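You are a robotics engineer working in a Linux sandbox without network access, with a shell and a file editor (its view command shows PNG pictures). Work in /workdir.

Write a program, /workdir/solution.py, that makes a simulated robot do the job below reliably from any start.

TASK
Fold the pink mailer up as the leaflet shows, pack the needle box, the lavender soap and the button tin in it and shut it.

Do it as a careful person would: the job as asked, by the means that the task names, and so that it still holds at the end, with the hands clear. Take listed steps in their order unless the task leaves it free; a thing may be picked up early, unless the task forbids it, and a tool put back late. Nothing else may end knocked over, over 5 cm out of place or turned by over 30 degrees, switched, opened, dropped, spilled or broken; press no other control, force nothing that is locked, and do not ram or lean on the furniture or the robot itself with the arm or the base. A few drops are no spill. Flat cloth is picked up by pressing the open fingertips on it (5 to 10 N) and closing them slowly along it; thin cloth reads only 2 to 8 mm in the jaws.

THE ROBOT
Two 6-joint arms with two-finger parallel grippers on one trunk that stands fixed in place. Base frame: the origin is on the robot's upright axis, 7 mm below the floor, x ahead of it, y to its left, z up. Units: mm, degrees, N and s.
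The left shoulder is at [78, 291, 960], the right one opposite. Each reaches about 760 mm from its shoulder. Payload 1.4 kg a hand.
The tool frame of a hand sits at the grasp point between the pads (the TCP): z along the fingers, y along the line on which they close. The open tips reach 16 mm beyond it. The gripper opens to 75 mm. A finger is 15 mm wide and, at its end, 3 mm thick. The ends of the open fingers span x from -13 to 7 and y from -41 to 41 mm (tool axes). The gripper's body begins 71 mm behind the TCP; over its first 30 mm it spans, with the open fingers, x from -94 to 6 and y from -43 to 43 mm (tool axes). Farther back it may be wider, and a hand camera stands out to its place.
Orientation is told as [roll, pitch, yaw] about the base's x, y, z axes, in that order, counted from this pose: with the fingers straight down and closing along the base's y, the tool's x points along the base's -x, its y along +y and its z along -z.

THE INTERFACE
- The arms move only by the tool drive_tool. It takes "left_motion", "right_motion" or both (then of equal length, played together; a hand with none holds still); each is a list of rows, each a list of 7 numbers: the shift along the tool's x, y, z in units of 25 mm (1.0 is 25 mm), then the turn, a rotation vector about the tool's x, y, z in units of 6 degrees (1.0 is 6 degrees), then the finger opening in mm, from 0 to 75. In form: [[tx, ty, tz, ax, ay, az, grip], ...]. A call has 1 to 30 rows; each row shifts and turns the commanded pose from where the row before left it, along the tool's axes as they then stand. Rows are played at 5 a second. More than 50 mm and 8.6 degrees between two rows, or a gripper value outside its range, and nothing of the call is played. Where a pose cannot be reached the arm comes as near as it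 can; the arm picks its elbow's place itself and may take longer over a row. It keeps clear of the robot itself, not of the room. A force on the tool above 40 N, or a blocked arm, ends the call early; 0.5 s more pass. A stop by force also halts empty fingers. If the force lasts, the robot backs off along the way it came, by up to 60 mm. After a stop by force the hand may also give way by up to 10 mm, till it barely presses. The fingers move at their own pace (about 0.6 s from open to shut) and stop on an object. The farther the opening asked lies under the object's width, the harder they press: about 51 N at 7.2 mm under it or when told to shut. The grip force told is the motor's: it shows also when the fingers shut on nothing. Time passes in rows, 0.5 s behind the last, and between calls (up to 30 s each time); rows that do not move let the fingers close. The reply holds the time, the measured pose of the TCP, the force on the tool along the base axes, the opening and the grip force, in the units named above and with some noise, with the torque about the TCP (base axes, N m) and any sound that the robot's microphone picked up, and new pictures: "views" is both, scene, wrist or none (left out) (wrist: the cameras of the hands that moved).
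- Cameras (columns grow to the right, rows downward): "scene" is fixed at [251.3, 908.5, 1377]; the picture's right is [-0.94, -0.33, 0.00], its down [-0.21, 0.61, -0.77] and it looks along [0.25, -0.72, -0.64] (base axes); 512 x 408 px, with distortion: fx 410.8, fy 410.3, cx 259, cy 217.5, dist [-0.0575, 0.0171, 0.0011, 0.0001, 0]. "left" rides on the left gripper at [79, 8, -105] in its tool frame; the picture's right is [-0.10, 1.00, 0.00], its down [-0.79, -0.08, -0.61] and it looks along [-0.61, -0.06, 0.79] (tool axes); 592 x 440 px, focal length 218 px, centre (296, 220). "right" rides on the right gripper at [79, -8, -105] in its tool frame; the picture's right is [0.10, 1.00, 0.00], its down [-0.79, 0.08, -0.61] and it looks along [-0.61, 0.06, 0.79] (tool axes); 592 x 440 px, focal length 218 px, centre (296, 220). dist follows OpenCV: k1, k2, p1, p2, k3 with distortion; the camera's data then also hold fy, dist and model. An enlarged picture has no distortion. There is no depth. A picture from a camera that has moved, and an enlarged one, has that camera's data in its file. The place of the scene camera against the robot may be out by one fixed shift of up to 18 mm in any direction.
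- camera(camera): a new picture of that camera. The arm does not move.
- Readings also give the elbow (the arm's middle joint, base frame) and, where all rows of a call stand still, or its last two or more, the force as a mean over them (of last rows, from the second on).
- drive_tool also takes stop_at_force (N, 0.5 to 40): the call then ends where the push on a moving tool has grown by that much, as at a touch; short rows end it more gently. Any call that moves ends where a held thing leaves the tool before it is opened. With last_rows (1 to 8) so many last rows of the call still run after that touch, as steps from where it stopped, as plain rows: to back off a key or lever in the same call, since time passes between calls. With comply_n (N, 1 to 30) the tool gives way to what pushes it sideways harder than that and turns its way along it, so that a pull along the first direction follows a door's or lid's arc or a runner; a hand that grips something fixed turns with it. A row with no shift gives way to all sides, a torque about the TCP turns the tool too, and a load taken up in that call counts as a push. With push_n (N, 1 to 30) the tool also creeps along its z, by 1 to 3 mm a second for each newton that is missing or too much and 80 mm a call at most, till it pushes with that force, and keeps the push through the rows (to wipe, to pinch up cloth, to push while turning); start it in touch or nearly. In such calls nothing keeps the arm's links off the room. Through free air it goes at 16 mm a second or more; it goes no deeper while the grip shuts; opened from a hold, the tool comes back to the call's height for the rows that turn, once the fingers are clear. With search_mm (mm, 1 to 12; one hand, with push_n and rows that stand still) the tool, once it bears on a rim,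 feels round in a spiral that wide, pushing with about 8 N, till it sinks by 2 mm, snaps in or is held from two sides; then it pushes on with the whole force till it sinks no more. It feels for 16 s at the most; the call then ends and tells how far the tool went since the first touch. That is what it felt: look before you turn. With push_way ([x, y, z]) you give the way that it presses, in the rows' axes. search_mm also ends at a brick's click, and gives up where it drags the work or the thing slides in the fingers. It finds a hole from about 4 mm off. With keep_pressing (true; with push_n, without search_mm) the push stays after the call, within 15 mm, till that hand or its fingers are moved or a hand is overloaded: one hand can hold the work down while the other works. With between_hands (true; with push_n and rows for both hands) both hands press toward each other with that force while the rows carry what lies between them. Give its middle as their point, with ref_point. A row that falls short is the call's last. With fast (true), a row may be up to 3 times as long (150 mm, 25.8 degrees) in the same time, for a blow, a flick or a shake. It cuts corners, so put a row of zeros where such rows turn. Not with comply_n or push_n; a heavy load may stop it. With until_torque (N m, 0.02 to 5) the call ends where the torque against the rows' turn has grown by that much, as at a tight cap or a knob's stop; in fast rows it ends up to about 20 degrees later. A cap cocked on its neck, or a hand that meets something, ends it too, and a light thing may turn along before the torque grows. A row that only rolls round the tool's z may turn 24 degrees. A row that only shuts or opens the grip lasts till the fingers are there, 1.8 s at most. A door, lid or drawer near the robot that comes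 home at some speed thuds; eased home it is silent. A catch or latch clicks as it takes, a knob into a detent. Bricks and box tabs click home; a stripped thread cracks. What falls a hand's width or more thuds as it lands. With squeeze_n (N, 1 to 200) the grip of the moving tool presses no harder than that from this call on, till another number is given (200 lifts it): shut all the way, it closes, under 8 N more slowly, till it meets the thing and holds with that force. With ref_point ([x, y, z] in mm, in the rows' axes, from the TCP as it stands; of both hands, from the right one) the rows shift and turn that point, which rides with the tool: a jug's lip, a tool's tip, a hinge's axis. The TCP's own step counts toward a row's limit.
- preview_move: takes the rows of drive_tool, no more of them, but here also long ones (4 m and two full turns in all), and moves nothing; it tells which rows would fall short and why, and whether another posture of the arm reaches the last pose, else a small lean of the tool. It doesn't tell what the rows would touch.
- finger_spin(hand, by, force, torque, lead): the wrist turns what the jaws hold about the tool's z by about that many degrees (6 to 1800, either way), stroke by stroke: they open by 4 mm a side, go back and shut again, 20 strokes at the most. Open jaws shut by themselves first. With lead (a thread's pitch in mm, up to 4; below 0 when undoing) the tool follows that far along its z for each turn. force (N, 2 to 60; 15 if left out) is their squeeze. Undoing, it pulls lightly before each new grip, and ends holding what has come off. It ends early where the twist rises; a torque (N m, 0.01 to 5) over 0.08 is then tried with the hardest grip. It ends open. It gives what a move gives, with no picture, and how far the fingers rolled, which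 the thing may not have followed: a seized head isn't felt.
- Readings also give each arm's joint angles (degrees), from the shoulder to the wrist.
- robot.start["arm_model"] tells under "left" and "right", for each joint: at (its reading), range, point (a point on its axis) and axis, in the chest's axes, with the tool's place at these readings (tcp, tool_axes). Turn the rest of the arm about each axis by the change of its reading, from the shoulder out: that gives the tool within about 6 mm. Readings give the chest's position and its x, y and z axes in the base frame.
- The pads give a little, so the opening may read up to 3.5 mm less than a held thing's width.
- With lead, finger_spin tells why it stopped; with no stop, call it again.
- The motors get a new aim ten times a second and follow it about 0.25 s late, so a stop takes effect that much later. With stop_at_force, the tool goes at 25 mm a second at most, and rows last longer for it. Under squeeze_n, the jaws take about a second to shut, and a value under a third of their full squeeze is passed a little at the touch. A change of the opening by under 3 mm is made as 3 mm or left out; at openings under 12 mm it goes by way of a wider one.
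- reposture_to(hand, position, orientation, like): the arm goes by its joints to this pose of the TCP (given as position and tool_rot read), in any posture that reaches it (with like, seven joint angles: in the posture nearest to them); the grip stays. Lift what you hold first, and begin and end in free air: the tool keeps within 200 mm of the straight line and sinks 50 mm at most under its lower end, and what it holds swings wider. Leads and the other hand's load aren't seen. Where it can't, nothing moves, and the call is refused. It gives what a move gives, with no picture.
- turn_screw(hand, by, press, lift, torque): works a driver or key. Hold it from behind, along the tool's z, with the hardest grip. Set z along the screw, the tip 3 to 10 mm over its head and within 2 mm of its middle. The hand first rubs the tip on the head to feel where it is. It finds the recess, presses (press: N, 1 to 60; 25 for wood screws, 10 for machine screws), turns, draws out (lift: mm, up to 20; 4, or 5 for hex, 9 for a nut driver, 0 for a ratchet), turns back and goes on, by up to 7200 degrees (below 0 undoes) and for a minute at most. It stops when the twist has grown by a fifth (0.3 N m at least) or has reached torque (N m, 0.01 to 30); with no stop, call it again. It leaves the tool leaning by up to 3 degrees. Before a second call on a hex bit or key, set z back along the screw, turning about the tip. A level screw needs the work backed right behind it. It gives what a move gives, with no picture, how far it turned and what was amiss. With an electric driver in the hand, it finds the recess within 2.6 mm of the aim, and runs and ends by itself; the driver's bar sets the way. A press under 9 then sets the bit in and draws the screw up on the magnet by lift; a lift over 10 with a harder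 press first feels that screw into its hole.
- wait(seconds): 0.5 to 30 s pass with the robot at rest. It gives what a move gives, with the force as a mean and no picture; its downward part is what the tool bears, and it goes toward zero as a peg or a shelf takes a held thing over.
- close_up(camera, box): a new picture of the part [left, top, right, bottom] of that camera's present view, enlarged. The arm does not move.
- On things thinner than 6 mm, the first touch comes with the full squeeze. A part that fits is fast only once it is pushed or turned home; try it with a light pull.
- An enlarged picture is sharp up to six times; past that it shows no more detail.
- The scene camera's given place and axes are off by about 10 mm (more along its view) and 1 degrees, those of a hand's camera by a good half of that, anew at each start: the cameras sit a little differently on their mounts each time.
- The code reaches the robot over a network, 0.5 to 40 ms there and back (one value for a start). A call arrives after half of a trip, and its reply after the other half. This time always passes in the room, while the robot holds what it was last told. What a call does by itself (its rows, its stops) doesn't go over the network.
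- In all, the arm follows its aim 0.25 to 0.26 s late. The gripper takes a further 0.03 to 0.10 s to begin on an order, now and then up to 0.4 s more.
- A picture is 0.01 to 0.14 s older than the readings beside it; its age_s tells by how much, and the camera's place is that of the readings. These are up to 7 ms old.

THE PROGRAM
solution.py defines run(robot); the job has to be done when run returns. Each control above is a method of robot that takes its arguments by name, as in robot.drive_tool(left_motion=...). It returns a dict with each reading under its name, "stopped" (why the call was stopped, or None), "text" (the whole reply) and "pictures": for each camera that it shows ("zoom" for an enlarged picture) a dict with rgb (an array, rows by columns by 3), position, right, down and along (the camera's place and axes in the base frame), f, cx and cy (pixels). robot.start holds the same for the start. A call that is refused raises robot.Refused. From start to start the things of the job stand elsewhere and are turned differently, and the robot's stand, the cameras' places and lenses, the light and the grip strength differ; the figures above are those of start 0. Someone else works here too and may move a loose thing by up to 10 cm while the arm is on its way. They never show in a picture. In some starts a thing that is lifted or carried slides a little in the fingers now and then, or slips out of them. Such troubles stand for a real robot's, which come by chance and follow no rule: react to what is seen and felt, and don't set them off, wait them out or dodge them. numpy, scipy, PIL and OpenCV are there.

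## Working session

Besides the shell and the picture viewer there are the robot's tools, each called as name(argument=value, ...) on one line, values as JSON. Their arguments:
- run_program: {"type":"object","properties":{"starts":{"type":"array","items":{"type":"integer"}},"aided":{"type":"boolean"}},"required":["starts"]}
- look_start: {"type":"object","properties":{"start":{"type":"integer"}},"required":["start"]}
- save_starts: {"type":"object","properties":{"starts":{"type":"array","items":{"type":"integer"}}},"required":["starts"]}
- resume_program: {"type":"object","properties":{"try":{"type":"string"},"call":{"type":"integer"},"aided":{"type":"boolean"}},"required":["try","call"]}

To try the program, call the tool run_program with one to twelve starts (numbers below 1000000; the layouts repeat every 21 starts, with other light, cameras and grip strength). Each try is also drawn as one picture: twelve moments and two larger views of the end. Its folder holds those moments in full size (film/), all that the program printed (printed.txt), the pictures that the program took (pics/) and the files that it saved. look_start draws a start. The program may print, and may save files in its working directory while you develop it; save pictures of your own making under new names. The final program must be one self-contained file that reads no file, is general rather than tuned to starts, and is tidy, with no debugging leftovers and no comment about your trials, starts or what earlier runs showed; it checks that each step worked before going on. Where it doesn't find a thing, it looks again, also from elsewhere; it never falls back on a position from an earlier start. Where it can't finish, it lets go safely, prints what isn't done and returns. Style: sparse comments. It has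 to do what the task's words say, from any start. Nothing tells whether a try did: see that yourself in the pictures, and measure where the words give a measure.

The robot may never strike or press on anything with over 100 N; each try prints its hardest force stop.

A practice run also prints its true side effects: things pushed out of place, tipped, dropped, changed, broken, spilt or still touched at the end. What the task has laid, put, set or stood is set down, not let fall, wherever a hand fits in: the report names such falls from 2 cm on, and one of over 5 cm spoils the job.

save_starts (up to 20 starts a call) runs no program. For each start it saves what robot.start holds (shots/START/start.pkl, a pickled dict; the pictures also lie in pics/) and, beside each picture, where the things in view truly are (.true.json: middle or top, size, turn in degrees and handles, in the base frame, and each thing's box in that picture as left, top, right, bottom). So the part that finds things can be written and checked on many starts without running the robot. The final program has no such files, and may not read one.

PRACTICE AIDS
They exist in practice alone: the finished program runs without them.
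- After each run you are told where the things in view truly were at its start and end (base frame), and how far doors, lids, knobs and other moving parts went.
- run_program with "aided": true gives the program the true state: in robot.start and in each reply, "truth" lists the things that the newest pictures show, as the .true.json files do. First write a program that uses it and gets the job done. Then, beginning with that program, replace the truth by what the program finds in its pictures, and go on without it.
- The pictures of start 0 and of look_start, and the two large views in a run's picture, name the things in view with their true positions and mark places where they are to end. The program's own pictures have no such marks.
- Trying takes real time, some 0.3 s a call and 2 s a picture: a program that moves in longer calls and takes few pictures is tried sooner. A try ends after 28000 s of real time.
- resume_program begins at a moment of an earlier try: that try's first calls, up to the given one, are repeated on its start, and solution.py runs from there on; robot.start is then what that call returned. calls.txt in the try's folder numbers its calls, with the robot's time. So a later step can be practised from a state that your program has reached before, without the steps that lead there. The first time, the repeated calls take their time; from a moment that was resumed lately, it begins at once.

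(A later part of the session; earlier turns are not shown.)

```bash
cd /workdir && cat src/60_work.py src/70_job.py src/50_survey.py exp/dbg.py exp/dry.py exp/feas.py exp/off.py
```

```text
# ---------------------------------------------------------------- working with both hands

def upright(axes):
    return (angle_to(axes[..., 2], -Z) / 22) ** 2 + (axes[..., 2, 1] / 0.3) ** 2


class Hands:
    """Strokes by one hand while the other holds the mailer down."""

    def __init__(self, rig, mailer):
        self.rig, self.mailer = rig, mailer
        self.planner = Planner(rig, mailer.centre[2] - CARD / 2)
        self.holder = None

    def travel(self, arm, q, grip=None):
        return self.planner.route(arm, q, self.mailer, grip)

    def park(self, arm):
        if arm is self.holder:
            self.let_go()
        if span(solve(arm.side, *arm.aim)[0], PARKED[arm.side]) > 8:
            self.rig.move(arm, *self.travel(arm, PARKED[arm.side]))

    def let_go(self):
        if self.holder:
            arm, self.holder = self.holder, None
            tip, axes = arm.aim
            self.rig.move(arm, dict(push=0 * Z, rows=2), dict(at=tip + 10 * Z - 12 * axes[:, 2]))

    def best_hold(self, arm, holds, shapes, others):
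        plans = [self.planner.stroke(arm, [dict(hold, later=shapes)], others) for hold in holds]
        return min(((cost + rank, path) for rank, (cost, path) in enumerate(plans)), key=lambda plan: plan[0])

    def share(self, strokes, holds):
        """Choose one of some strokes, the hand for it and one of some holds for the other hand."""
        plans = []
        for number, points in enumerate(strokes):
            shapes = [point['shape'] for point in points[::2] + points[-1:]]
            if self.holder and min(np.linalg.norm(hold['at'] - self.holder.aim[0]) for hold in holds) < 25:
                lack = self.planner.crowding(self.holder, solve(self.holder.side, *self.holder.aim)[0][None], 0,
                                             shapes, [])[0]
                cost, path = self.planner.stroke(self.rig.other(self.holder), points, self.planner.body(self.holder))
                plans.append((cost + max(lack, 0) ** 2 / 2 - 8, number, self.rig.other(self.holder), path, None))
            for arm in self.rig.arms:
                other = self.rig.other(arm)
                cost, path = self.planner.stroke(arm, points)
                if cost < min([plan[0] for plan in plans] + [90]):
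                    more, hold = self.best_hold(other, holds, shapes, sweep(arm, path))
                    plans.append((cost + more, number, arm, path, hold))
                    if more > 15:
                        tips = [np.tile(point['at'], (len(BALL_RADIUS), 1)) for point in path]
                        more, hold = self.best_hold(other, holds, shapes, tips)
                        if hold:
                            cost, path = self.planner.stroke(arm, points, sweep(other, hold))
                            plans.append((cost + more, number, arm, path, hold))
        cost, *plan = min(plans, key=lambda plan: plan[0], default=[np.inf])
        print('   plans', [(round(p[0]) if p[0] < 999 else '-', p[1], p[2].side[0], bool(p[4])) for p in plans])  # DEBUG
        if np.isinf(cost):
            raise Trouble('the hands do not reach')
        return plan

    def prepare(self, strokes, spots, force=14):
        """Set the holding hand down for one of some strokes; returns its number, the free hand and its path."""
        number, arm, path, hold = self.share(strokes, [
            dict(at=self.mailer.at(*spot, CARD / 2), push=-force * Z, shape=self.mailer, wish=upright) for spot in spots])
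        if hold:
            self.let_go()
            other, (point,) = self.rig.other(arm), hold
            if jostling(np.array(sweep(other, hold)), self.planner.body(arm)).max() > -10:
                self.park(arm)
            above = solve(other.side, point['at'] + 18 * Z, point['axes'])[0]
            self.rig.move(other, *self.travel(other, above, 0), dict(at=point['at'], step=5),
                          dict(push=point['push'], rows=3))
            self.holder = other
        return number, arm, path

    def follow(self, arm, path):
        self.rig.move(arm, *self.travel(arm, path[0]['q'], path[0].get('grip', 0)), *path)


# ---------------------------------------------------------------- the job

FLOOR_SPOTS = [(0, 0), (45, 0), (-45, 0), (0, -35), (70, -35), (-70, -35)]


def angles(start, end, step=18):
    return np.linspace(start, end, int(abs(end - start) / step) + 2)


def lid_edges():
    return [(('wing', s), (s * 100, 229.4), (s * 0.34, 0.94)) for s in (-1, 1)]


class Job(Hands):
    def pry(self, strokes, spots):
        _, arm, path = self.prepare(strokes, spots, 18)
        self.follow(arm, path[:2] + [dict(push=-3 * Z, rows=2)])
        self.note(arm, 'down')
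        inward = unit(path[2]['push'] * [1, 1, 0])
        touching = vec(*(path[1]['at'] + 8 * inward)[:2], arm.tip[2])
        self.rig.move(arm, dict(at=touching, step=3), dict(push=path[2]['push'] + inward - 3 * Z, rows=3))
        self.note(arm, 'in')
        self.rig.move(arm, *path[2:], dict(rows=5))
        self.note(arm, 'top')
        self.rig.move(arm, dict(at=path[-1]['at'] - 15 * unit(path[-1]['push']) - 25 * inward, push=0 * Z, step=10))

    def shove(self, strokes, spots, release, hold=14, extra=2.5):
        """Fold a crease as far as a stroke goes, dwell there and ease back by some of its points."""
        _, arm, path = self.prepare(strokes, spots, hold)
        self.follow(arm, path + [dict(push=path[-1]['push'] + extra * unit(path[-1]['push']), rows=2), dict(rows=15)])
        self.note(arm, 'top')
        self.rig.move(arm, *[dict(point, push=0 * Z, step=20) for point in path[::-1][:release + 1]])

    def start_back(self):
        shapes = [self.mailer.folded({'back': angle}) for angle in (0, 3, 10, 22, 35, 48)]
        self.pry([prying(shapes, edge, 5) for edge in lid_edges()], FLOOR_SPOTS)

    def start_front(self):
        shapes = [self.mailer.rolled(angle) for angle in angles(0, 60)]
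        self.shove([shoving(shapes, edge, 1, step=20) for edge in lid_edges()],
                   [(u, -108) for u in (30, -30, 70, -70)], 9, extra=0)

    def fold_back(self):
        shapes = [self.mailer.folded({'back': angle, 'lid': angle / 12}) for angle in angles(self.mailer['back'], 140)]
        self.shove([shoving(shapes, edge, 1.4, step=20) for edge in lid_edges()],
                   [(s * u, v) for u, v in ((130, -35), (160, -35), (220, -30)) for s in (-1, 1)], 4)

    def fold_front(self):
        shapes = [self.mailer.folded({'front': angle}) for angle in angles(self.mailer['front'], 140)]
        self.shove([shoving(shapes, ('front', (u, -129.3), (0, -1)), 3.5) for u in (-35, 35)],
                   [(0, 18), (30, 18), (-30, 18), (60, 18), (-60, 18)], 4, 18)


# ---------------------------------------------------------------- getting to know the place

USUAL_TABLE = 742.0
PARKED = {'left': vec(25, 5, 95, 70, 0, 0), 'right': vec(-25, 5, 95, 70, 0, 0)}


def by_joints(arm, q):
    """Waypoints from the arm's aim to a posture, straight in its joints."""
    start = solve(arm.side, *arm.aim)[0]
    count = int(abs((q - start) * [2, 2, 2, 1.2, 1.2, 1]).max() / 5.5) + 2
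    return [dict(zip(('at', 'axes'), chain(arm.side, each)[:2]), step=40) for each in np.linspace(start, q, count)[1:]]


def lookouts(arm, target, count):
    """Postures, as unlike as can be, from which the hand's camera looks down on a target."""
    chance, found = np.random.default_rng(0), []
    swing = bearing(target - SHOULDER[arm.side])
    for q in chance.uniform([swing - 45, -10, 40, 0, -40, -95], [swing + 45, 60, 125, 82, 40, 95], (20000, 6)):
        tip, axes, joints = chain(arm.side, q)
        eye, gaze = tip + axes @ vec(81, 0, -121), axes @ vec(-0.4, 0, 0.92)
        if (gaze[2] < -0.6 and 130 < tip[2] - target[2] < 300 and 230 < min(tip[0], eye[0])
                and max(tip[0], eye[0], joints[4][0][0]) < 540 and eye[2] - target[2] > 200
                and tip[1] * np.sign(SHOULDER[arm.side][1]) > -120
                and np.linalg.norm(eye + gaze * (target[2] - eye[2]) / gaze[2] - target) < 90):
            found.append(q)
            if len(found) == 150:
                break
    chosen = found[:1]
    while len(chosen) < min(count, len(found)):
        gaps = np.linalg.norm((np.array(found)[:, None] - chosen) * [1.5, 1.5, 1, 1, 1, 0.5], axis=2)
        chosen.append(found[gaps.min(1).argmax()])
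    return sorted(chosen, key=lambda q: q[5])


def survey(rig):
    """Find the blank, and calibrate both arms and all cameras on it."""
    pictures = rig.robot.start['pictures']
    views = [View(pictures['scene'], rig)] + [View(pictures[arm.side], rig, arm) for arm in rig.arms]
    blank, seen = find_blank(views, USUAL_TABLE)
    rig.move_together({arm: by_joints(arm, PARKED[arm.side]) for arm in rig.arms})
    views = [rig.view()]
    for arm in rig.arms:
        ways, errors = [], []
        for q in lookouts(arm, blank.at(0, 60, 0), 9):
            rig.move(arm, *by_joints(arm, q), dict(rows=2))
            ways.append(arm.way)
            errors.append(arm.joints_for(*arm.aim)[0] - arm.q)
            views.append(rig.view(arm))
        arm.lag += (np.array(ways) * errors).sum(0) / (len(ways) + 1)
        arm.sag += np.sum(errors, 0) / (len(ways) + 3)
        rig.move(arm, *by_joints(arm, PARKED[arm.side]))
    print(calibrate(rig, views, blank))
    for arm in rig.arms:
        arm.aim = chain(arm.side, PARKED[arm.side] + arm.offsets)[:2]
    return blank, views


import pickle, os, time
np.set_printoptions(precision=1,suppress=True,linewidth=200)
TRUE={'front wall':'front','back wall':'back','lid':'lid','tuck flap':'tuck'}
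for _n,_s in(('left',-1),('right',1)):
    for _a,_b in(('front ear','front ear'),('back ear','back ear'),('lid wing','wing'),('outer wall','outer'),('wall top','top'),('inner wall','inner')): TRUE[_n+' '+_a]=(_b,_s)
def short(n): return n if isinstance(n,str) else ''.join(w[0] for w in n[0].split())+'-+'[n[1]>0]
def fmt(m): return f'{m.state[:3]} y{m.yaw:.1f} '+(f't{m.state[3:5]} ' if abs(m.state[3:5]).max()>.5 else '')+' '.join(f'{short(n)}={m[n]:.0f}' for n in CREASES if abs(m[n])>=1)
class Spy:
    def __init__(s,robot):
        s.robot=robot;s.start=robot.start;s.Refused=robot.Refused;s.n=0;s.T={};s.moved=0;s.note(robot.start)
    def note(s,r):
        for t in r.get('truth') or []: t['n']=s.n;s.T[TRUE.get(t['name'].replace('pink mailer ',''),t['name'])]=t
        for l in r['text'].split('\n'):
            if 'sound' in l or 'heard' in l: print('   ##',s.n,l)
        if r.get('stopped'): print('   ## STOP',s.n,r['stopped'])
    def __getattr__(s,k):
        def f(**kw):
            r=getattr(s.robot,k)(**kw);s.n+=1
            if k=='drive_tool': s.moved=s.n
            s.note(r);return r
        return f
    def true(s):
        m=s.T.get('pink mailer')
        if not m: return ''
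        return 'T '+(f"{[int(c) for c in m['centre']]} y{m['yaw']:.0f} "+(f"t{m['tilt']} " if m['tilt'] else '') if m['n']>=s.moved else '')+' '.join(f"{short(n)}={s.T[n]['now']:.0f}" for n in CREASES if n in s.T and s.T[n]['n']>=s.moved and abs(s.T[n]['now'])>=1)
    def mailer(s):
        m=s.T['pink mailer'];return Mailer([*m['centre'],0,0,m['yaw']]+[s.T[n]['now'] if n in s.T else 0 for n in CREASES])
def overlay(view,m,name=None,reach=6):
    im=np.ascontiguousarray(view.rgb[...,::-1]).copy()
    tu,sh=m.placements();P=sh[EDGE_PANEL]+np.einsum('nij,nj->ni',tu[EDGE_PANEL],EDGE_POINT)
    vis=(m.cast(view.eye,P-view.eye).min(0)>.985)&((P-view.eye)@view.axes[:,2]>10)
    for p in view.project(P[vis]):
        if abs(p).max()<3000: cv2.circle(im,(int(round(p[0])),int(round(p[1]))),1,(255,0,0),-1)
    for p in match_edges(view,m,reach)[2]: im[int(round(p[1]))%im.shape[0],int(round(p[0]))%im.shape[1]]=(0,255,0)
    if name: cv2.imwrite(name,im)
    return im
def save_state(rig,name,**more):
    n=rig.robot.n+getattr(rig,'n0',0)
    pickle.dump(dict(arms=[dict(a.__dict__) for a in rig.arms],scene=rig.scene_mount,n=n,more=more),open(name+'.state','wb'));print('== state',name,'call',n)
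def load_state(rig,path):
    d=pickle.load(open(path,'rb'));rig.scene_mount=d['scene'];rig.n0=d['n']
    for a,s in zip(rig.arms,d['arms']): a.__dict__.update(s)
    return d['more']
def save_views(views,name):
    pickle.dump([{**{k:x for k,x in v.__dict__.items() if k not in('rig','tones')},'arm':v.arm and v.arm.side,'postures':{a.side:q for a,q in v.postures.items()}} for v in views],open(name,'wb'))
def load_views(rig,name):
    out=[]
    for d in pickle.load(open(name,'rb')):
        v=View(dict(rgb=d['rgb'],f=1,cx=0,cy=0,right=X,down=Y,along=Z,position=Z),rig);v.__dict__.update(d)
        v.arm=d['arm'] and getattr(rig,d['arm']);v.postures={getattr(rig,s):q for s,q in d['postures'].items()};v.place();out.append(v)
    return out
def show(rig,arm,m,tag=''):
    print(rig.robot.n,tag,arm.side[0],m.local(arm.tip),'e',(arm.tip-arm.aim[0])@m.axes,'F',arm.felt@m.axes,f'w{arm.width:.1f}' if arm.width>.3 else '',rig.robot.true())
DRY=False
def resume(robot,path):
    rig=Rig(Spy(robot));more=load_state(rig,'/workdir/runs/'+path+'.state');H=globals().get('Job',Hands)(rig,Mailer(more['m']))
    if more.get('holder'): H.holder=getattr(rig,more['holder'])
    H.bias=more.get('bias',vec(4.7,-4.6,-1.8))
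    if path.startswith('008'):
        for a in rig.arms: a.lag=TYPICAL_LAG.copy();a.sag*=0
    return rig,H,H.mailer
def keep(H,name): save_state(H.rig,name,m=H.mailer.state,holder=H.holder and H.holder.side,bias=H.bias)
def peek(H,tag='',arm=None,adopt=True):
    H.rig.view(arm);S=H.rig.robot;print(S.n,tag,S.true())
    if DRY or not adopt: return
    t=S.T.get('pink mailer')
    if t and t['n']>=S.moved: H.mailer.state[:2]=t['centre'][:2]+H.bias[:2];H.mailer.state[5]=t['yaw']
    for n in CREASES:
        if n in S.T and S.T[n]['n']>=S.moved: H.mailer[n]=S.T[n]['now']
def _note(H,arm,tag):
    if not DRY: H.rig.view(arm if tag[0]=='.' else None)
    show(H.rig,arm,H.mailer,tag)
Hands.note=_note
def fresh(robot):
    rig=Rig(Spy(robot));m,views=survey(rig);H=Job(rig,m);rig.view();H.bias=m.centre-rig.robot.T['pink mailer']['centre'];print('bias',H.bias,fmt(m));keep(H,'cal');save_views(views,'views.pkl');return rig,H,m
# dry run of solution.py against a kinematic fake (reach / typo check)
import sys,pickle,os
os.makedirs('/tmp/dry',exist_ok=True);os.chdir('/tmp/dry')
exec(open('/workdir/solution.py').read())
DRY=True
class Fake:
    class Refused(Exception): pass
    def __init__(s):
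        s.start=pickle.load(open('/workdir/shots/19/start.pkl','rb'));s.r=dict(s.start);s.t=0
        s.P={h:[np.array(s.r[h+'_position'],float),Rotation.from_euler('xyz',s.r[h+'_tool_rot'],degrees=True).as_matrix()@DOWN] for h in('left','right')}
    def drive_tool(s,**k):
        for h in s.P:
            for row in k.get(h+'_motion',[]):
                p,R=s.P[h];s.P[h]=[p+R@np.array(row[:3])*25,R@turn(np.array(row[3:6])*6)];s.r[h+'_width']=row[6]
            s.r[h+'_position']=s.P[h][0];s.r[h+'_tool_rot']=Rotation.from_matrix(s.P[h][1]@DOWN).as_euler('xyz',degrees=True)
        s.t+=.5+.2*len(k.get('left_motion') or k.get('right_motion'));s.r['t']=s.t
        return dict(s.r)
    def camera(s,camera): return dict(s.r)
    def close_up(s,camera,box): return dict(s.r,pictures={'zoom':s.r['pictures'][camera]})
fake=Fake();_ls=load_state
def load_state(rig,path):
    o=_ls(rig,path)
    for a in rig.arms: fake.P[a.side]=[a.command[0]-a.command[1]@TIP,a.command[1]]
    return o
def track(views,m,spread,*a,**k): return spread*0
if len(sys.argv)<2:
    def show(*a,**k): pass
run(fake);print('dry ok, sim time',round(fake.t))
exec(open('/workdir/exp/off.py').read())
class Done(Exception): pass
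def cost_of(step,pose,folds={},*args,verbose=False):
    r=_R();r.start=pickle.load(open('/workdir/shots/0/start.pkl','rb'));rig=Rig(r)
    m=Mailer([pose[0],pose[1],742,0,0,pose[2]]+[0]*len(CREASES)).folded(folds);H=Job(rig,m);sh=H.share
    def share(*a):
        raise Done(sh(*a))
    H.share=share
    try: getattr(H,step)(*args)
    except Done as d:
        n,arm,path,hold=d.args[0]
        if verbose:
            for p in (hold or [])+path: print(m.local(p['at']),'z',p['axes'][:,2]@m.axes,'x',p['axes'][:,0]@m.axes,p['q'].round())
    except Trouble: pass
exec(open('/tmp/l.py').read())
import glob
class _R: pass
def offline(run,state='cal'):
    d=glob.glob(f'/workdir/runs/{run:03d}_*')[0]
    r=_R();r.start=pickle.load(open('/workdir/shots/0/start.pkl','rb'));rig=Rig(r)
    return rig,load_state(rig,f'{d}/{state}.state'),d
def grid(ims,cols,name='/workdir/v/a.png',scale=1):
    h=max(i.shape[0] for i in ims);w=max(i.shape[1] for i in ims);o=np.zeros((h*((len(ims)+cols-1)//cols),w*cols,3),np.uint8)
    for k,i in enumerate(ims): o[k//cols*h:k//cols*h+i.shape[0],k%cols*w:k%cols*w+i.shape[1]]=i
    cv2.imwrite(name,cv2.resize(o,None,fx=scale,fy=scale,interpolation=cv2.INTER_AREA))
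```

```bash
cd /workdir && cat src/40_vision.py; cat exp/e20.py exp/e21.py; cat exp/lay.py; ls runs start0 start0/pics; ls runs/033*
```

```text
# ---------------------------------------------------------------- seeing

class View:
    """A picture with its camera."""

    def __init__(self, picture, rig, arm=None):
        self.arm, self.rig = arm, rig
        self.rgb = np.asarray(picture['rgb'])
        self.size = vec(self.rgb.shape[1], self.rgb.shape[0])
        self.f = vec(picture['f'], picture.get('fy', picture['f']))
        self.middle = vec(picture['cx'], picture['cy']) - 0.5
        if 'dist' in picture:
            lens = np.array([[self.f[0], 0, self.middle[0]], [0, self.f[1], self.middle[1]], [0, 0, 1]])
            self.rgb = cv2.undistort(self.rgb, lens, np.asarray(picture['dist'], float))
        axes = Rotation.from_matrix(np.array([picture[k] for k in ('right', 'down', 'along')]).T).as_matrix()
        self.told = np.array(picture['position'], float), axes
        self.postures = {each: each.q.copy() for each in rig.arms}
        if arm:
            if not hasattr(arm, 'camera'):
                tip, tool = arm.reading
                arm.camera = (self.told[0] - tip) @ tool, tool.T @ axes
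            tool = axes @ arm.camera[1].T
            self.postures[arm] = solve(arm.side, self.told[0] - tool @ arm.camera[0], tool)[0]
        red, green, blue = np.moveaxis(np.log(cv2.GaussianBlur(self.rgb.astype(np.float32), (0, 0), 0.8) + 4), 2, 0)
        self.tones = np.dstack([red + blue - 2 * green, red - blue, red])  # pinkness, warmth, brightness
        self.place()

    def place(self, slip=np.zeros(6)):
        """Work out the camera's true pose; slip is a further small shift and turn of it."""
        if self.arm:
            point, axes, _ = chain(self.arm.side, self.postures[self.arm] + self.arm.offsets)
            self.hand = point + slip[:3], turn(slip[3:]) @ axes
            self.eye = self.hand[0] + self.hand[1] @ (self.arm.camera[0] + self.arm.mount[:3])
            self.axes = self.hand[1] @ turn(self.arm.mount[3:]) @ self.arm.camera[1]
        else:
            mount = self.rig.scene_mount + slip * 0.3
            self.eye, self.axes = self.told[0] + mount[:3], turn(mount[3:]) @ self.told[1]

    def project(self, points):
        seen = (points - self.eye) @ self.axes
        return seen[..., :2] / np.maximum(seen[..., 2:], 1e-3) * self.f + self.middle

    def rays(self, pixels):
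        flat = (np.asarray(pixels, float) - self.middle) / self.f
        return np.concatenate([flat, np.ones(flat.shape[:-1] + (1,))], -1) @ self.axes.T

    def ground(self, pixels, height):
        rays = self.rays(pixels)
        return self.eye + rays * (height - self.eye[2]) / np.minimum(rays[..., 2:], -1e-3)

    def within(self, pixels, margin=2):
        return ((pixels >= margin) & (pixels <= self.size - 1 - margin)).all(-1)

    def sample(self, pixels):
        """The tones at a two-dimensional array of pixels."""
        pixels = np.clip(pixels, -9, 2000).astype(np.float32)
        return cv2.remap(self.tones, pixels[..., 0], pixels[..., 1], cv2.INTER_LINEAR,
                         borderMode=cv2.BORDER_REPLICATE)

    def clear(self, pixels):
        """Which pixels lie in the picture and are not covered by the robot's links."""
        rays = self.rays(pixels)
        rays /= np.linalg.norm(rays, axis=-1, keepdims=True)
        free = self.within(pixels)
        for arm, q in self.postures.items():
            if arm is not self.arm:
                joints = chain(arm.side, q + arm.offsets)[2]
                for (a, _), (b, _) in zip(joints[1:4], joints[2:5]):
                    for ball in np.linspace(a, b, 6) - self.eye:
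                        ahead = rays @ ball
                        free &= (ahead < 0) | (ball @ ball - ahead ** 2 > 55 ** 2)
        return free


def is_pink(tones):
    return (tones[..., 0] > 0.18) & (tones[..., 0] < 0.75) & (tones[..., 1] < 0.7) & (tones[..., 2] > 4.3)


def is_wood(tones):
    return (tones[..., 0] < 0.03) & (tones[..., 1] > 0.15) & (tones[..., 2] > 4.4)


def fingertips(view):
    """The pixels of the two open fingers' ends."""
    found = []
    for x, y in view.project(view.hand[0] + (TIP_MARKS - TIP) @ view.hand[1].T).astype(int):
        patch = view.rgb[y - 30:y + 45, x - 36:x + 36].max(2).astype(np.float32)
        patch = cv2.resize(cv2.GaussianBlur(patch, (0, 0), 0.6), None, fx=4, fy=4, interpolation=cv2.INTER_CUBIC)
        dark, light = np.percentile(patch[-60:], 10), np.median(patch[:150])
        labels = ndimage.label(ndimage.binary_opening(patch < (dark + light) / 2, np.ones((7, 7))))[0]
        if light < dark + 50 or not labels[-1].any():
            return None
        rows, columns = np.nonzero(labels == np.bincount(labels[-1][labels[-1] > 0]).argmax())
        end = rows <= rows.min() + 6
        found.append([(columns[end].mean() + 0.5) / 4 - 0.5 + x - 36, rows.min() / 4 - 0.5 + y - 30])
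    return np.array(found)


def match_edges(view, mailer, reach):
    """Pair the mailer's outline with pink edges up to reach mm away: panel, flat point, pixel, normal."""
    turns, shifts = mailer.placements()
    turns, shifts = turns[EDGE_PANEL], shifts[EDGE_PANEL]
    points = shifts + np.einsum('nij,nj->ni', turns, EDGE_POINT)
    outward, face = np.einsum('nij,nj->ni', turns, EDGE_OUTWARD), turns[:, :, 2]
    pixels = view.project(points)
    along = view.project(points + np.cross(face, outward)) - pixels
    normal = along[:, ::-1] * [1, -1] / (np.linalg.norm(along, axis=1, keepdims=True) + 1e-9)
    normal *= np.sign(((view.project(points + outward) - pixels) * normal).sum(1, keepdims=True))
    rim = CARD / 2 * np.sign(((view.project(points + face) - pixels) * normal).sum(1, keepdims=True))
    pixels = view.project(points + face * rim)
    depth = (points - view.eye) @ view.axes[:, 2]
    scale = view.f[0] / np.maximum(depth, 1)
    use = np.nonzero((depth > 30) & view.clear(pixels))[0]
    for gap in (1.0, 4.0):
        beside = pixels[use] + normal[use] * np.maximum(gap * scale[use, None], gap * 0.75)
        use = use[np.isinf(mailer.cast(view.eye, view.rays(beside))).all(0)]
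    if not len(use):
        return use, np.zeros((0, 3)), np.zeros((0, 2)), np.zeros((0, 2)), use
    span = np.clip(reach * scale[use], 2.5, 70)
    steps = np.arange(-int(span.max()) - 4, int(span.max()) + 5)
    line = pixels[use, None] + normal[use, None] * steps[:, None]
    tones = view.sample(line)
    level = tones[..., 0] - 0.12
    edge = ((level[:, 3:-4] > 0) & (level[:, 4:-3] <= 0) & is_pink(tones)[:, :-7] & is_wood(tones)[:, 7:]
            & (tones[:, 7:, 2] > tones[:, :-7, 2] - 0.6) & view.within(line)[:, 7:])
    away = np.where(edge, abs(steps[3:-4] + 0.5), np.inf)
    best, good = away.argmin(1) + 3, away.min(1) <= span
    before, after = level[good, best[good]], level[good, best[good] + 1]
    hit = use[good]
    found = pixels[hit] + normal[hit] * (steps[best[good]] + before / (before - after))[:, None]
    return EDGE_PANEL[hit], EDGE_POINT[hit] + Z * rim[hit], found, normal[hit], EDGE_PANEL[use]


def edge_errors(view, placements, match):
    panel, flat, found, normal, _ = match
    points = placements[1][panel] + np.einsum('nij,nj->ni', placements[0][panel], flat)
    return ((view.project(points) - found) * normal).sum(1)


def improve(errors, values, prior, spread, tolerance):
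    """Robust Gauss-Newton steps on pixel errors, held to a prior; returns the values and their spread."""
    free = np.nonzero(spread)[0]
    base = errors(values)
    slope = np.stack([errors(values + 0.02 * np.eye(len(values))[i]) - base for i in free], 1) / 0.02
    hold, step = np.diag(spread[free] ** -2.0), np.zeros(len(free))
    for _ in range(5):
        weight = 0.25 / (tolerance ** 2 + (base + slope @ step) ** 2)
        normal = slope.T @ (slope * weight[:, None]) + hold
        step = np.linalg.solve(normal, hold @ (prior - values)[free] - slope.T @ (base * weight))
    values, spread = values.copy(), spread.copy()
    values[free] += step
    spread[free] = np.sqrt(np.diag(np.linalg.inv(normal)))
    errors(values)
    return values, spread


def table_grid(height, cell):
    x, y = np.meshgrid(np.arange(0, 1000, cell), np.arange(-750, 850, cell), indexing='ij')
    return np.dstack([x, y, np.full(x.shape, height)]).astype(float)


def find_blank(views, height, cell=8):
    """Search the whole table for the flat blank; returns it and the share of it that was seen."""
    grid = table_grid(height, cell)
    votes = np.zeros(grid.shape[:2], np.float32)
    for view in views:
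        pixels = view.project(grid)
        tones = view.sample(pixels)
        votes += view.within(pixels) * (is_pink(tones).astype(np.float32) - is_wood(tones))
    half = 330 // cell
    votes = np.pad(np.clip(votes, -1, 1), half)
    around = np.dstack(np.meshgrid(*[np.arange(-half, half + 1) * cell] * 2, indexing='ij'))
    best = (-np.inf, None)
    for yaw in range(-180, 180, 3):
        spot = np.clip(around @ turn(Z * yaw)[:2, :2] * 2 + 700, 0, 1399).astype(int)
        shape = CHART[spot[..., 1], spot[..., 0]] < 255
        pattern = 2.0 * shape - ndimage.binary_dilation(shape, iterations=3)
        _, score, _, (j, i) = cv2.minMaxLoc(cv2.matchTemplate(votes, pattern.astype(np.float32), cv2.TM_CCORR))
        if score / abs(pattern).sum() > best[0]:
            best = score / abs(pattern).sum(), Mailer([*grid[i, j], 0, 0, yaw] + [0] * len(CREASES))
    return best[1], best[0]


def calibrate(rig, views, blank):
    """Fit the joints' offsets, the cameras' mounts and the flat blank's place to pictures of the blank."""
    marks = {}
    for arm in rig.arms:
        own = [view for view in views if view.arm is arm]
        seen = [tips for tips in map(fingertips, own) if tips is not None]
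        if not seen:
            raise Trouble(f'the {arm.side} camera does not show its fingertips')
        marks[own[0]] = np.median(seen, 0)

    def apply(values):
        blank.state[:6], rig.scene_mount = values[:6], values[6:12]
        for arm, part in zip(rig.arms, values[12:].reshape(2, 2, 6)):
            arm.offsets, arm.mount = part
        for view in views:
            view.place()

    def errors(values):
        apply(values)
        placements = blank.placements()
        tips = [(view.project(view.hand[0] + (TIP_MARKS - TIP) @ view.hand[1].T) - pixels).ravel()
                for view, pixels in marks.items()]
        return np.concatenate(tips * 150 + [edge_errors(view, placements, match) * min(1, 400 / view.f[0])
                                            for view, match in zip(views, matches)])

    prior = np.r_[blank.state[:6], np.zeros(30)]
    spread = np.r_[30, 30, 12, 0, 0, 5, [12] * 3, [1] * 3, ([0.6] * 3 + [1.2] * 2 + [2] + [4] * 3 + [0.5] * 3) * 2] / 3
    values = prior
    for reach in (0, 40, 40, 25, 25, 15, 10, 6, 6):
        matches = [match_edges(view, blank, reach) for view in views] if reach else []
        values = improve(errors, values, prior, spread, max(reach / 5, 1.5))[0]
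    return np.median(abs(errors(values)[1200:])), sum(len(m[0]) for m in matches) / sum(len(m[4]) for m in matches)


def track(views, mailer, spread, reaches=(20, 12, 6, 4)):
    """Fit the mailer's state to some pictures, given how far each value may be off; returns the new spread."""
    size = len(mailer.state)

    def errors(values):
        mailer.state = values[:size].copy()
        placements = mailer.placements()
        for i, slip in enumerate(values[size:].reshape(-1, 6)):
            if (slip != slips[i]).any():
                slips[i] = slip
                views[i].place(slip)
        return np.concatenate([edge_errors(view, placements, match) for view, match in zip(views, matches)])

    slips = np.zeros((len(views), 6))
    for view in views:
        view.place()
    values = prior = np.r_[mailer.state, slips.ravel()]
    spread = np.r_[spread, ([1.3] * 3 + [0.3] * 3) * len(views)]
    for reach in reaches:
        matches = [match_edges(view, mailer, reach) for view in views]
        values, left = improve(errors, values, prior, spread, max(reach / 5, 0.8))
    return left[:size]


def run(robot):
    rig,H,m=fresh(robot)
    H.start_back();peek(H,'back');keep(H,'a')
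    if m['back']<8: return
    H.start_front();H.let_go();peek(H,'front');keep(H,'b')
    H.fold_back();peek(H,'back');keep(H,'c')
    H.fold_front();peek(H,'front');keep(H,'d')
def run(robot):
    rig,H,m=resume(robot,'032_start9/a')
    shapes = [m.folded({'back': angle}) for angle in (0, 2, 5, 10, 22, 35, 48)]
    _, arm, path = H.prepare([prying(shapes,('tuck',(-40,307.5),(0,1)),4.5)], FLOOR_SPOTS, 18)
    H.follow(arm, path[:2] + [dict(push=-3 * Z, rows=2)]);show(rig,arm,m,'down')
    inward = unit(path[2]['push'] * [1, 1, 0])
    touching = vec(*(path[1]['at'] + 8 * inward)[:2], arm.tip[2])
    rig.move(arm, dict(at=touching, step=3), dict(push=path[2]['push'] + inward - 3 * Z, rows=3),views='wrist');show(rig,arm,m,'in')
    for p in path[2:]: rig.move(arm,p,views='scene');show(rig,arm,m,p['shape']['back'])
    rig.move(arm, dict(at=path[-1]['at'] - 15 * unit(path[-1]['push']) - 25 * inward, push=0 * Z, step=10))
    peek(H);keep(H,'a')
exec(open('/workdir/exp/off.py').read())
import json
ims=[]
for n in range(20):
    r=_R();r.start=pickle.load(open(f'/workdir/shots/{n}/start.pkl','rb'));rig=Rig(r);T={}
    for f in glob.glob(f'/workdir/shots/{n}/pics/*.true.json'):
        t=json.load(open(f));T.update({x['name']:x for x in (t if isinstance(t,list) else t['things'])})
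    z=T['pink mailer']['centre'][2];v=View(r.start['pictures']['scene'],rig)
    x,y=np.meshgrid(np.arange(950,50,-3.),np.arange(700,-500,-3.),indexing='ij');px=v.project(np.dstack([x,y,0*x+z])).astype(np.float32)
    im=cv2.remap(v.rgb[...,::-1].copy(),px[...,0],px[...,1],cv2.INTER_LINEAR)
    P=lambda x,y:(int((700-y)/3),int((950-x)/3))
    for s in(300,-300): cv2.circle(im,P(60,s),520//3,(255,0,0),1)
    cv2.line(im,P(185,420),P(185,-420),(0,0,255),1);cv2.drawMarker(im,P(400,0),(0,0,0));cv2.putText(im,f"{n} {T['pink mailer']['yaw']:.0f}",(5,20),0,.6,(0,255,255),2);ims.append(im)
grid(ims,4)
runs:
002_start16
003_start0
004_start1
005_start19
006_start19
007_start19
008_start19
009_start19
010_start19
011_start19
012_start19
013_start19
014_start19
015_start19
016_start19
017_start19
018_start19
019_start19
020_start19
021_start19
022_start19
023_start19
024_start19
025_start19
026_start19
027_start19
028_start19
029_start19
030_start19
031_start19
032_start9
033_start9

start0:
pics

start0/pics:
000_left.json
000_left.png
000_right.json
000_right.png
000_scene.json
000_scene.png
calls.txt
film
film.png
pics
printed.txt
solution.py
```

View /workdir/start0/pics/000_scene.png

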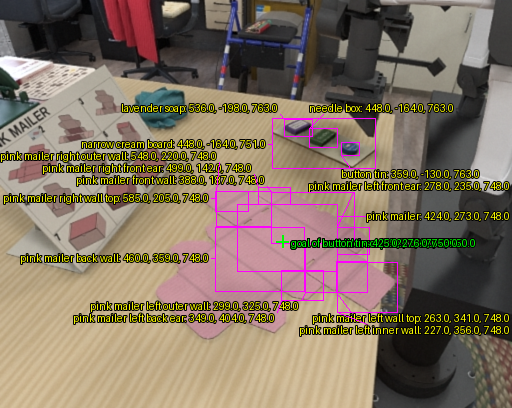

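```bash
cd /workdir && ./build.sh && python3 exp/lay.py && cat runs/033_start9/printed.txt | tail -30
```

```text
   plans [(0, 0, 'l', False)]
1 down l [-42.8 317.3  -1.5] e [-2.8 -0.6 -0.1] F [-2.4  1.3  7.1]  T [438, -29, 732] y-31 w-=1
2 in l [-42.  308.8  -1. ] e [-2.  -1.1  0.5] F [2.8 8.1 1.5]  T [438, -29, 732] y-31 w-=1
3 2.0 l [-42.  309.1   4.9] e [-2.  -0.4 -2.9] F [ 0.5  4.8 -3.6]  T [438, -29, 732] y-31 w-=1
4 5.0 l [-42.  308.   20.6] e [-2.  -0.4 -0.5] F [ 2.2  6.9 -2.2]  T [438, -29, 732] y-31 back=2 lid=3 w-=1
5 10.0 l [-42.2 305.1  39.8] e [-2.2  0.1 -3. ] F [ 0.8  5.1 -3.5]  T [438, -29, 732] y-31 back=5 lid=6 tuck=2 w-=1
6 22.0 l [-42.5 290.7  87.8] e [-2.5  0.7 -5.6] F [ 0.4  5.7 -1.6]  T [438, -29, 732] y-31 back=11 lid=12 tuck=5 w-=1
7 35.0 l [-42.7 260.2 137.4] e [-2.7 -2.3 -5.8] F [ 2.3  5.3 -0.6]  T [438, -29, 732] y-31 back=14 lid=27 tuck=6 w-=1
8 48.0 l [-43.9 213.  172.2] e [ -3.9 -11.5 -13.4] F [-0.1  1.6 -2.2]  T [438, -29, 732] y-31 
Traceback (most recent call last):
  File "solution.py", line 1206, in run
    rig.move(arm, dict(at=path[-1]['at'] - 15 * unit(path[-1]['push']) - 25 * inward, push=0 * Z, step=10))
    ~~~~~~~~^^^^^^^^^^^^^^^^^^^^^^^^^^^^^^^^^^^^^^^^^^^^^^^^^^^^^^^^^^^^^^^^^^^^^^^^^^^^^^^^^^^^^^^^^^^^^^^
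  File "solution.py", line 257, in move
    self.move_together({arm: path}, **options)
    ~~~~~~~~~~~~~~~~~~^^^^^^^^^^^^^^^^^^^^^^^^
  File "solution.py", line 260, in move_together
    plans = {arm: arm.plan(path) for arm, path in paths.items()}
                  ~~~~~~~~^^^^^^
  File "solution.py", line 208, in plan
    raise Trouble(f'the {self.side} hand does not reach {tip.round()}')
<run_path>.Trouble: the left hand does not reach [534. 198. 927.]
```

View /workdir/v/a.png

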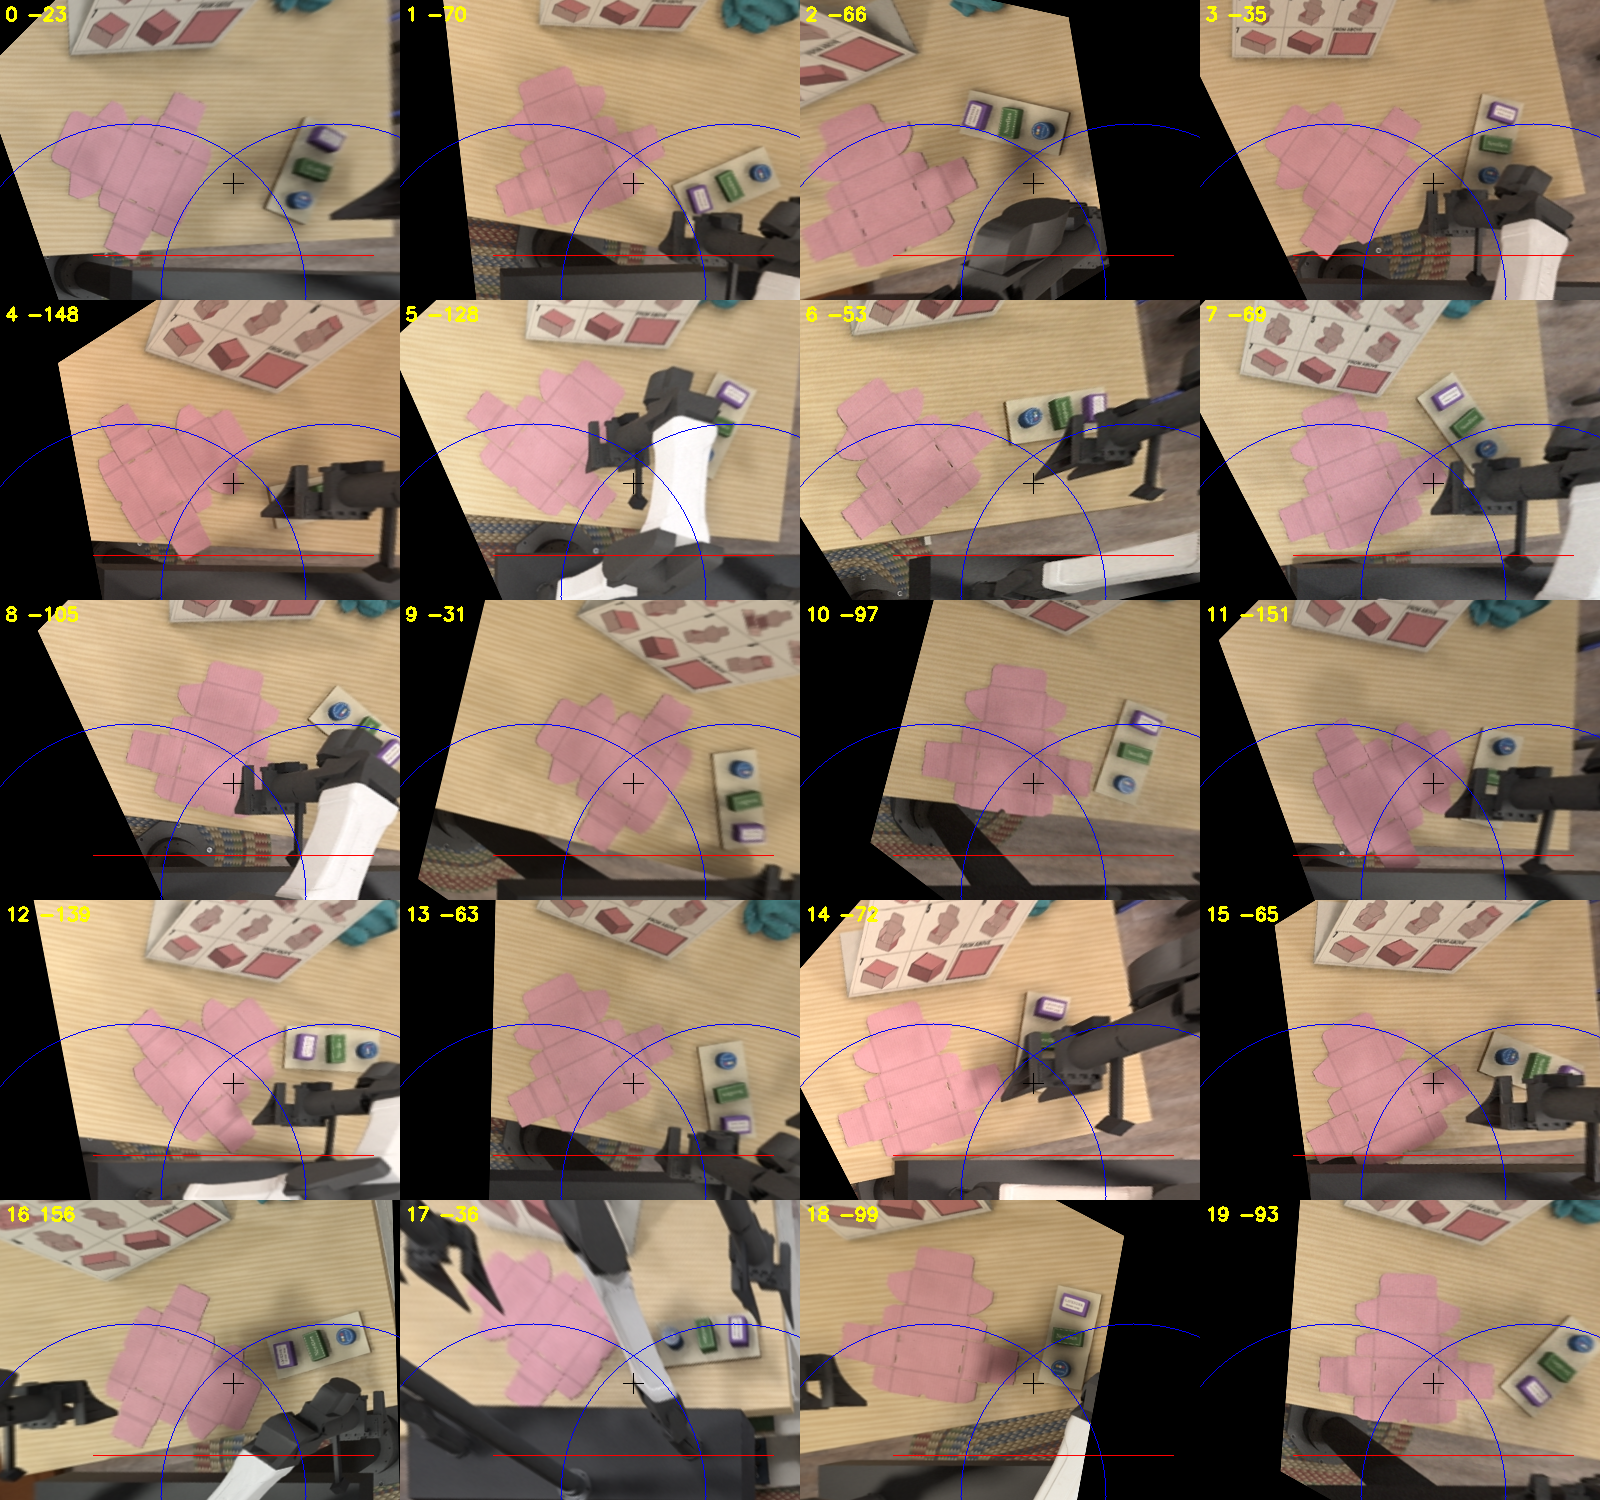

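```bash
cd /workdir && python3 - <<'E'
import re
s=open('src/45_plan.py').read()
old=s[s.index("def jostling"):s.index("class Planner")]
new='''def jostling(points, others):
    """By how many mm an arm's balls are too near to the robot's plate or to the other arm's."""
    points, radius = points[..., COARSE, :], BALL_RADIUS[COARSE]
    gaps = box_distance(points, *PLATE) + 6
    for other in others:
        apart = distance.cdist(other[COARSE], points.reshape(-1, 3)) - radius[:, None]
        gaps = np.minimum(gaps, apart.min(0).reshape(gaps.shape))
    return (20 + radius - gaps).max(-1) * 1.5


'''
s=s.replace(old,new)
old=s[s.index("    def stroke("):s.index("    def route(")]
new='''    def hindrance(self, arm, q, grip, point, others):
        """The cost of some postures at a stroke's point, from the room they lack and from how far they yield."""
        lack = self.crowding(arm, q + arm.offsets, grip, [point['shape'], *point.get('later', ())], others,
                             point.get('touch', ()))
        cost = np.zeros(len(q))
        fair = lack < 14
        if 'push' in point and fair.any():
            command = leaning(arm.side, q[fair], point['push'])
            lack[fair] = np.maximum(lack[fair], jostling(balls(arm.side, command, grip), others))
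            over = np.maximum(np.maximum(JOINT_LOW - command, command - JOINT_HIGH) + 2, 0).sum(1)
            cost[fair] = (span(command, q[fair]) / 8) ** 2 + over ** 2
        return cost + np.maximum(lack, 0) ** 2 / 2

    def stroke(self, arm, points, others=(), limit=90):
        """Choose the hand's attitude at each point of a stroke; returns its cost and its waypoints.

        A point names at (a place, or a function of the attitudes) and the mailer's shape by then. It may
        name the attitudes allowed (options), a cost of them (wish) and the panels that the fingers may touch.
        """
        layers, grip = [], 0
        for point in points:
            grip = point.get('grip', grip)
            axes = point.get('options', point['shape'].axes @ ATTITUDES)
            cost = point.get('wish', lambda _: 0)(axes) + np.zeros(len(axes))
            axes, cost = axes[cost < 25], cost[cost < 25]
            at = point['at'](axes) if callable(point['at']) else np.tile(point['at'], (len(axes), 1))
            q, slack = arm.joints_for(at, axes)
            cost += 3 / np.maximum(slack - 2, 0.1) + (q[:, 4] / 75) ** 8
            at, axes, q, cost = (values[slack > 3.5] for values in (at, axes, q, cost))
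            before = np.zeros(len(q), int)
            if layers:
                _, last_axes, last_q, last_cost, _ = layers[-1]
                change = 12 * point.get('steady', 1) * (3 - axes.reshape(-1, 9) @ last_axes.reshape(-1, 9).T)
                change += last_cost + 99 * (abs(q[:, 5:] - last_q[:, 5]) > 70)
                before, cost = change.argmin(1), cost + change.min(1)
            order, enough = np.argsort(cost), limit
            for first in range(0, len(order), 100):
                batch = order[first:first + 100]
                if cost[batch[0]] < enough:
                    cost[batch] += self.hindrance(arm, q[batch], grip, point, others)
                    enough = min(enough, cost[batch].min() + (0.01 if point is points[-1] else 20))
            if not (cost < enough).any():
                return np.inf, None
            layers.append([values[cost < enough] for values in (at, axes, q + arm.offsets, cost, before)])
        path, index = [], layers[-1][3].argmin()
        for point, (at, axes, q, _, before) in zip(points[::-1], layers[::-1]):
            path.insert(0, dict(point, at=at[index], axes=axes[index], q=q[index]))
            index = before[index]
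        return layers[-1][3].min(), path

'''
s=s.replace(old,new)
s=s.replace('''    postures = [point['q'] for point in path]
    postures += [leaning(arm.side, point['q'], point['push']) for point in path if 'push' in point]
    return list(balls(arm.side, np.array(postures), 20))''','''    postures = []
    for point in path:
        for q in point['q'], leaning(arm.side, point['q'], point.get('push', 0 * Z)):
            if not postures or span(np.array(postures), q).min() > 4:
                postures.append(q)
    return list(balls(arm.side, np.array(postures), 20))''')
open('src/45_plan.py','w').write(s)
s=open('src/60_work.py').read()
old=s[s.index("    def best_hold"):s.index("    def prepare")]
new='''    def best_hold(self, arm, holds, shapes, others, limit):
        best = np.inf, None
        for rank, hold in enumerate(holds):
            cost, path = self.planner.stroke(arm, [dict(hold, later=shapes)], others, min(limit, best[0]) - rank)
            if path:
                best = cost + rank, path
        return best

    def share(self, strokes, holds):
        """Choose one of some strokes, the hand for it and one of some holds for the other hand."""
        stroke, best = self.planner.stroke, (90,)
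        alone = [(*stroke(arm, points), number, arm) for number, points in enumerate(strokes) for arm in self.rig.arms]
        for least, path, number, arm in sorted(alone, key=lambda plan: plan[0]):
            points, other = strokes[number], self.rig.other(arm)
            shapes = [point['shape'] for point in points[::-2]]
            if other is self.holder and min(np.linalg.norm(hold['at'] - other.aim[0]) for hold in holds) < 25:
                lack = self.planner.crowding(other, solve(other.side, *other.aim)[0][None], 0, shapes, [])[0]
                more = max(lack, 0) ** 2 / 2 - 5
                if least + more < best[0]:
                    cost, beside = stroke(arm, points, self.planner.body(other), best[0] - more)
                    best = (cost + more, number, arm, beside, None) if beside else best
            if least + 3 < best[0]:
                more, hold = self.best_hold(other, holds, shapes, sweep(arm, path), best[0] - least)
                best = (least + more, number, arm, path, hold) if hold else best
            if least + 15 < best[0]:
                tips = [np.tile(point['at'], (len(BALL_RADIUS), 1)) for point in path[::-2]]
                more, hold = self.best_hold(other, holds, shapes, tips, best[0] - least)
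                if hold:
                    cost, beside = stroke(arm, points, sweep(other, hold), best[0] - more)
                    best = (cost + more, number, arm, beside, hold) if beside else best
        print('   plan', [round(p[0]) if p[1] else '-' for p in alone], round(best[0]), best[1:] and (best[1], best[2].side, bool(best[4])))  # DEBUG
        if len(best) == 1:
            raise Trouble('the hands do not reach')
        return best[1:]

'''
s=s.replace(old,new)
open('src/60_work.py','w').write(s)
E
./build.sh && cat > /tmp/t.py <<'E'
exec(open('/workdir/exp/feas.py').read())
for step,folds in (('start_front',{'back':15}),('fold_back',{'back':25,'front':30}),('fold_front',{'back':81,'front':30})):
  for pose in ((438,-27,-31),(400,130,-45),(420,100,-90)):
    t=time.time();cost_of(step,pose,folds);print(step,pose,round(time.time()-t,1))
E
OMP_NUM_THREADS=1 python3 /tmp/t.py
```

```text
   plan [0, 60, 76, '-'] 1 (0, 'left', True)
start_front (438, -27, -31) 0.5
   plan [1, '-', 44, '-'] 2 (0, 'left', True)
start_front (400, 130, -45) 0.4
   plan [16, '-', '-', 15] 15 (1, 'right', True)
start_front (420, 100, -90) 0.2
   plan [1, 36, 62, '-'] 9 (0, 'left', True)
fold_back (438, -27, -31) 2.1
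   plan [1, '-', 29, '-'] 6 (0, 'left', True)
fold_back (400, 130, -45) 1.2
   plan [7, '-', '-', 6] 9 (1, 'right', True)
fold_back (420, 100, -90) 1.0
   plan [2, 2, 2, 2] 22 (1, 'right', True)
fold_front (438, -27, -31) 10.0
   plan [2, 3, 2, 2] 33 (1, 'right', True)
fold_front (400, 130, -45) 10.4
   plan [2, 2, 2, 2] 90 ()
fold_front (420, 100, -90) 10.5
```

```bash
cd /workdir && cat > exp/e22.py <<'E'
def run(robot):
    rig,H,m=resume(robot,'032_start9/cal')
    shapes = [m.folded({'front': angle}) for angle in (0, 3, 6, 10, 16, 25, 40)]
    st=[prying(shapes,('front',(u,-129.3),(0,-1)),12) for u in (-35,35)]
    for s in st:
        for p in s[2:]: p['push']=m.way(0,1)*min(12,3.6/sin(p['shape']['front']))
    _, arm, path = H.prepare(st, [(0,20),(30,20),(-30,20)], 25)
    H.follow(arm, path[:2] + [dict(push=-3 * Z, rows=2)]);show(rig,arm,m,'down');print(arm.aim[1].T@m.axes)
    inward = unit(path[2]['push'] * [1, 1, 0])
    touching = vec(*(path[1]['at'] + 8 * inward)[:2], arm.tip[2])
    rig.move(arm, dict(at=touching, step=3), dict(push=5*inward - 3 * Z, rows=3),views='scene');show(rig,arm,m,'in')
    rig.move(arm, dict(push=12*inward - 3 * Z, rows=3),views='scene');show(rig,arm,m,'in');print(arm.pose[1].T@m.axes)
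    for p in path[2:]: rig.move(arm,p,views='scene');show(rig,arm,m,p['shape']['front'])
    rig.move(arm, dict(at=path[-1]['at'] - 45 * inward, push=0 * Z, step=10))
    peek(H);keep(H,'a')
E
./build.sh exp/e22.py && python3 exp/dry.py
```

```text
   plan [22, 25, 42, 24] 27 (1, 'right', True)
[[-1.  0. -0.]
 [-0.  1.  0.]
 [-0. -0. -1.]]
[[-1.   0.  -0.1]
 [-0.   0.9  0.3]
 [ 0.1  0.3 -0.9]]
12  
== state a call 54
dry ok, sim time 21
```

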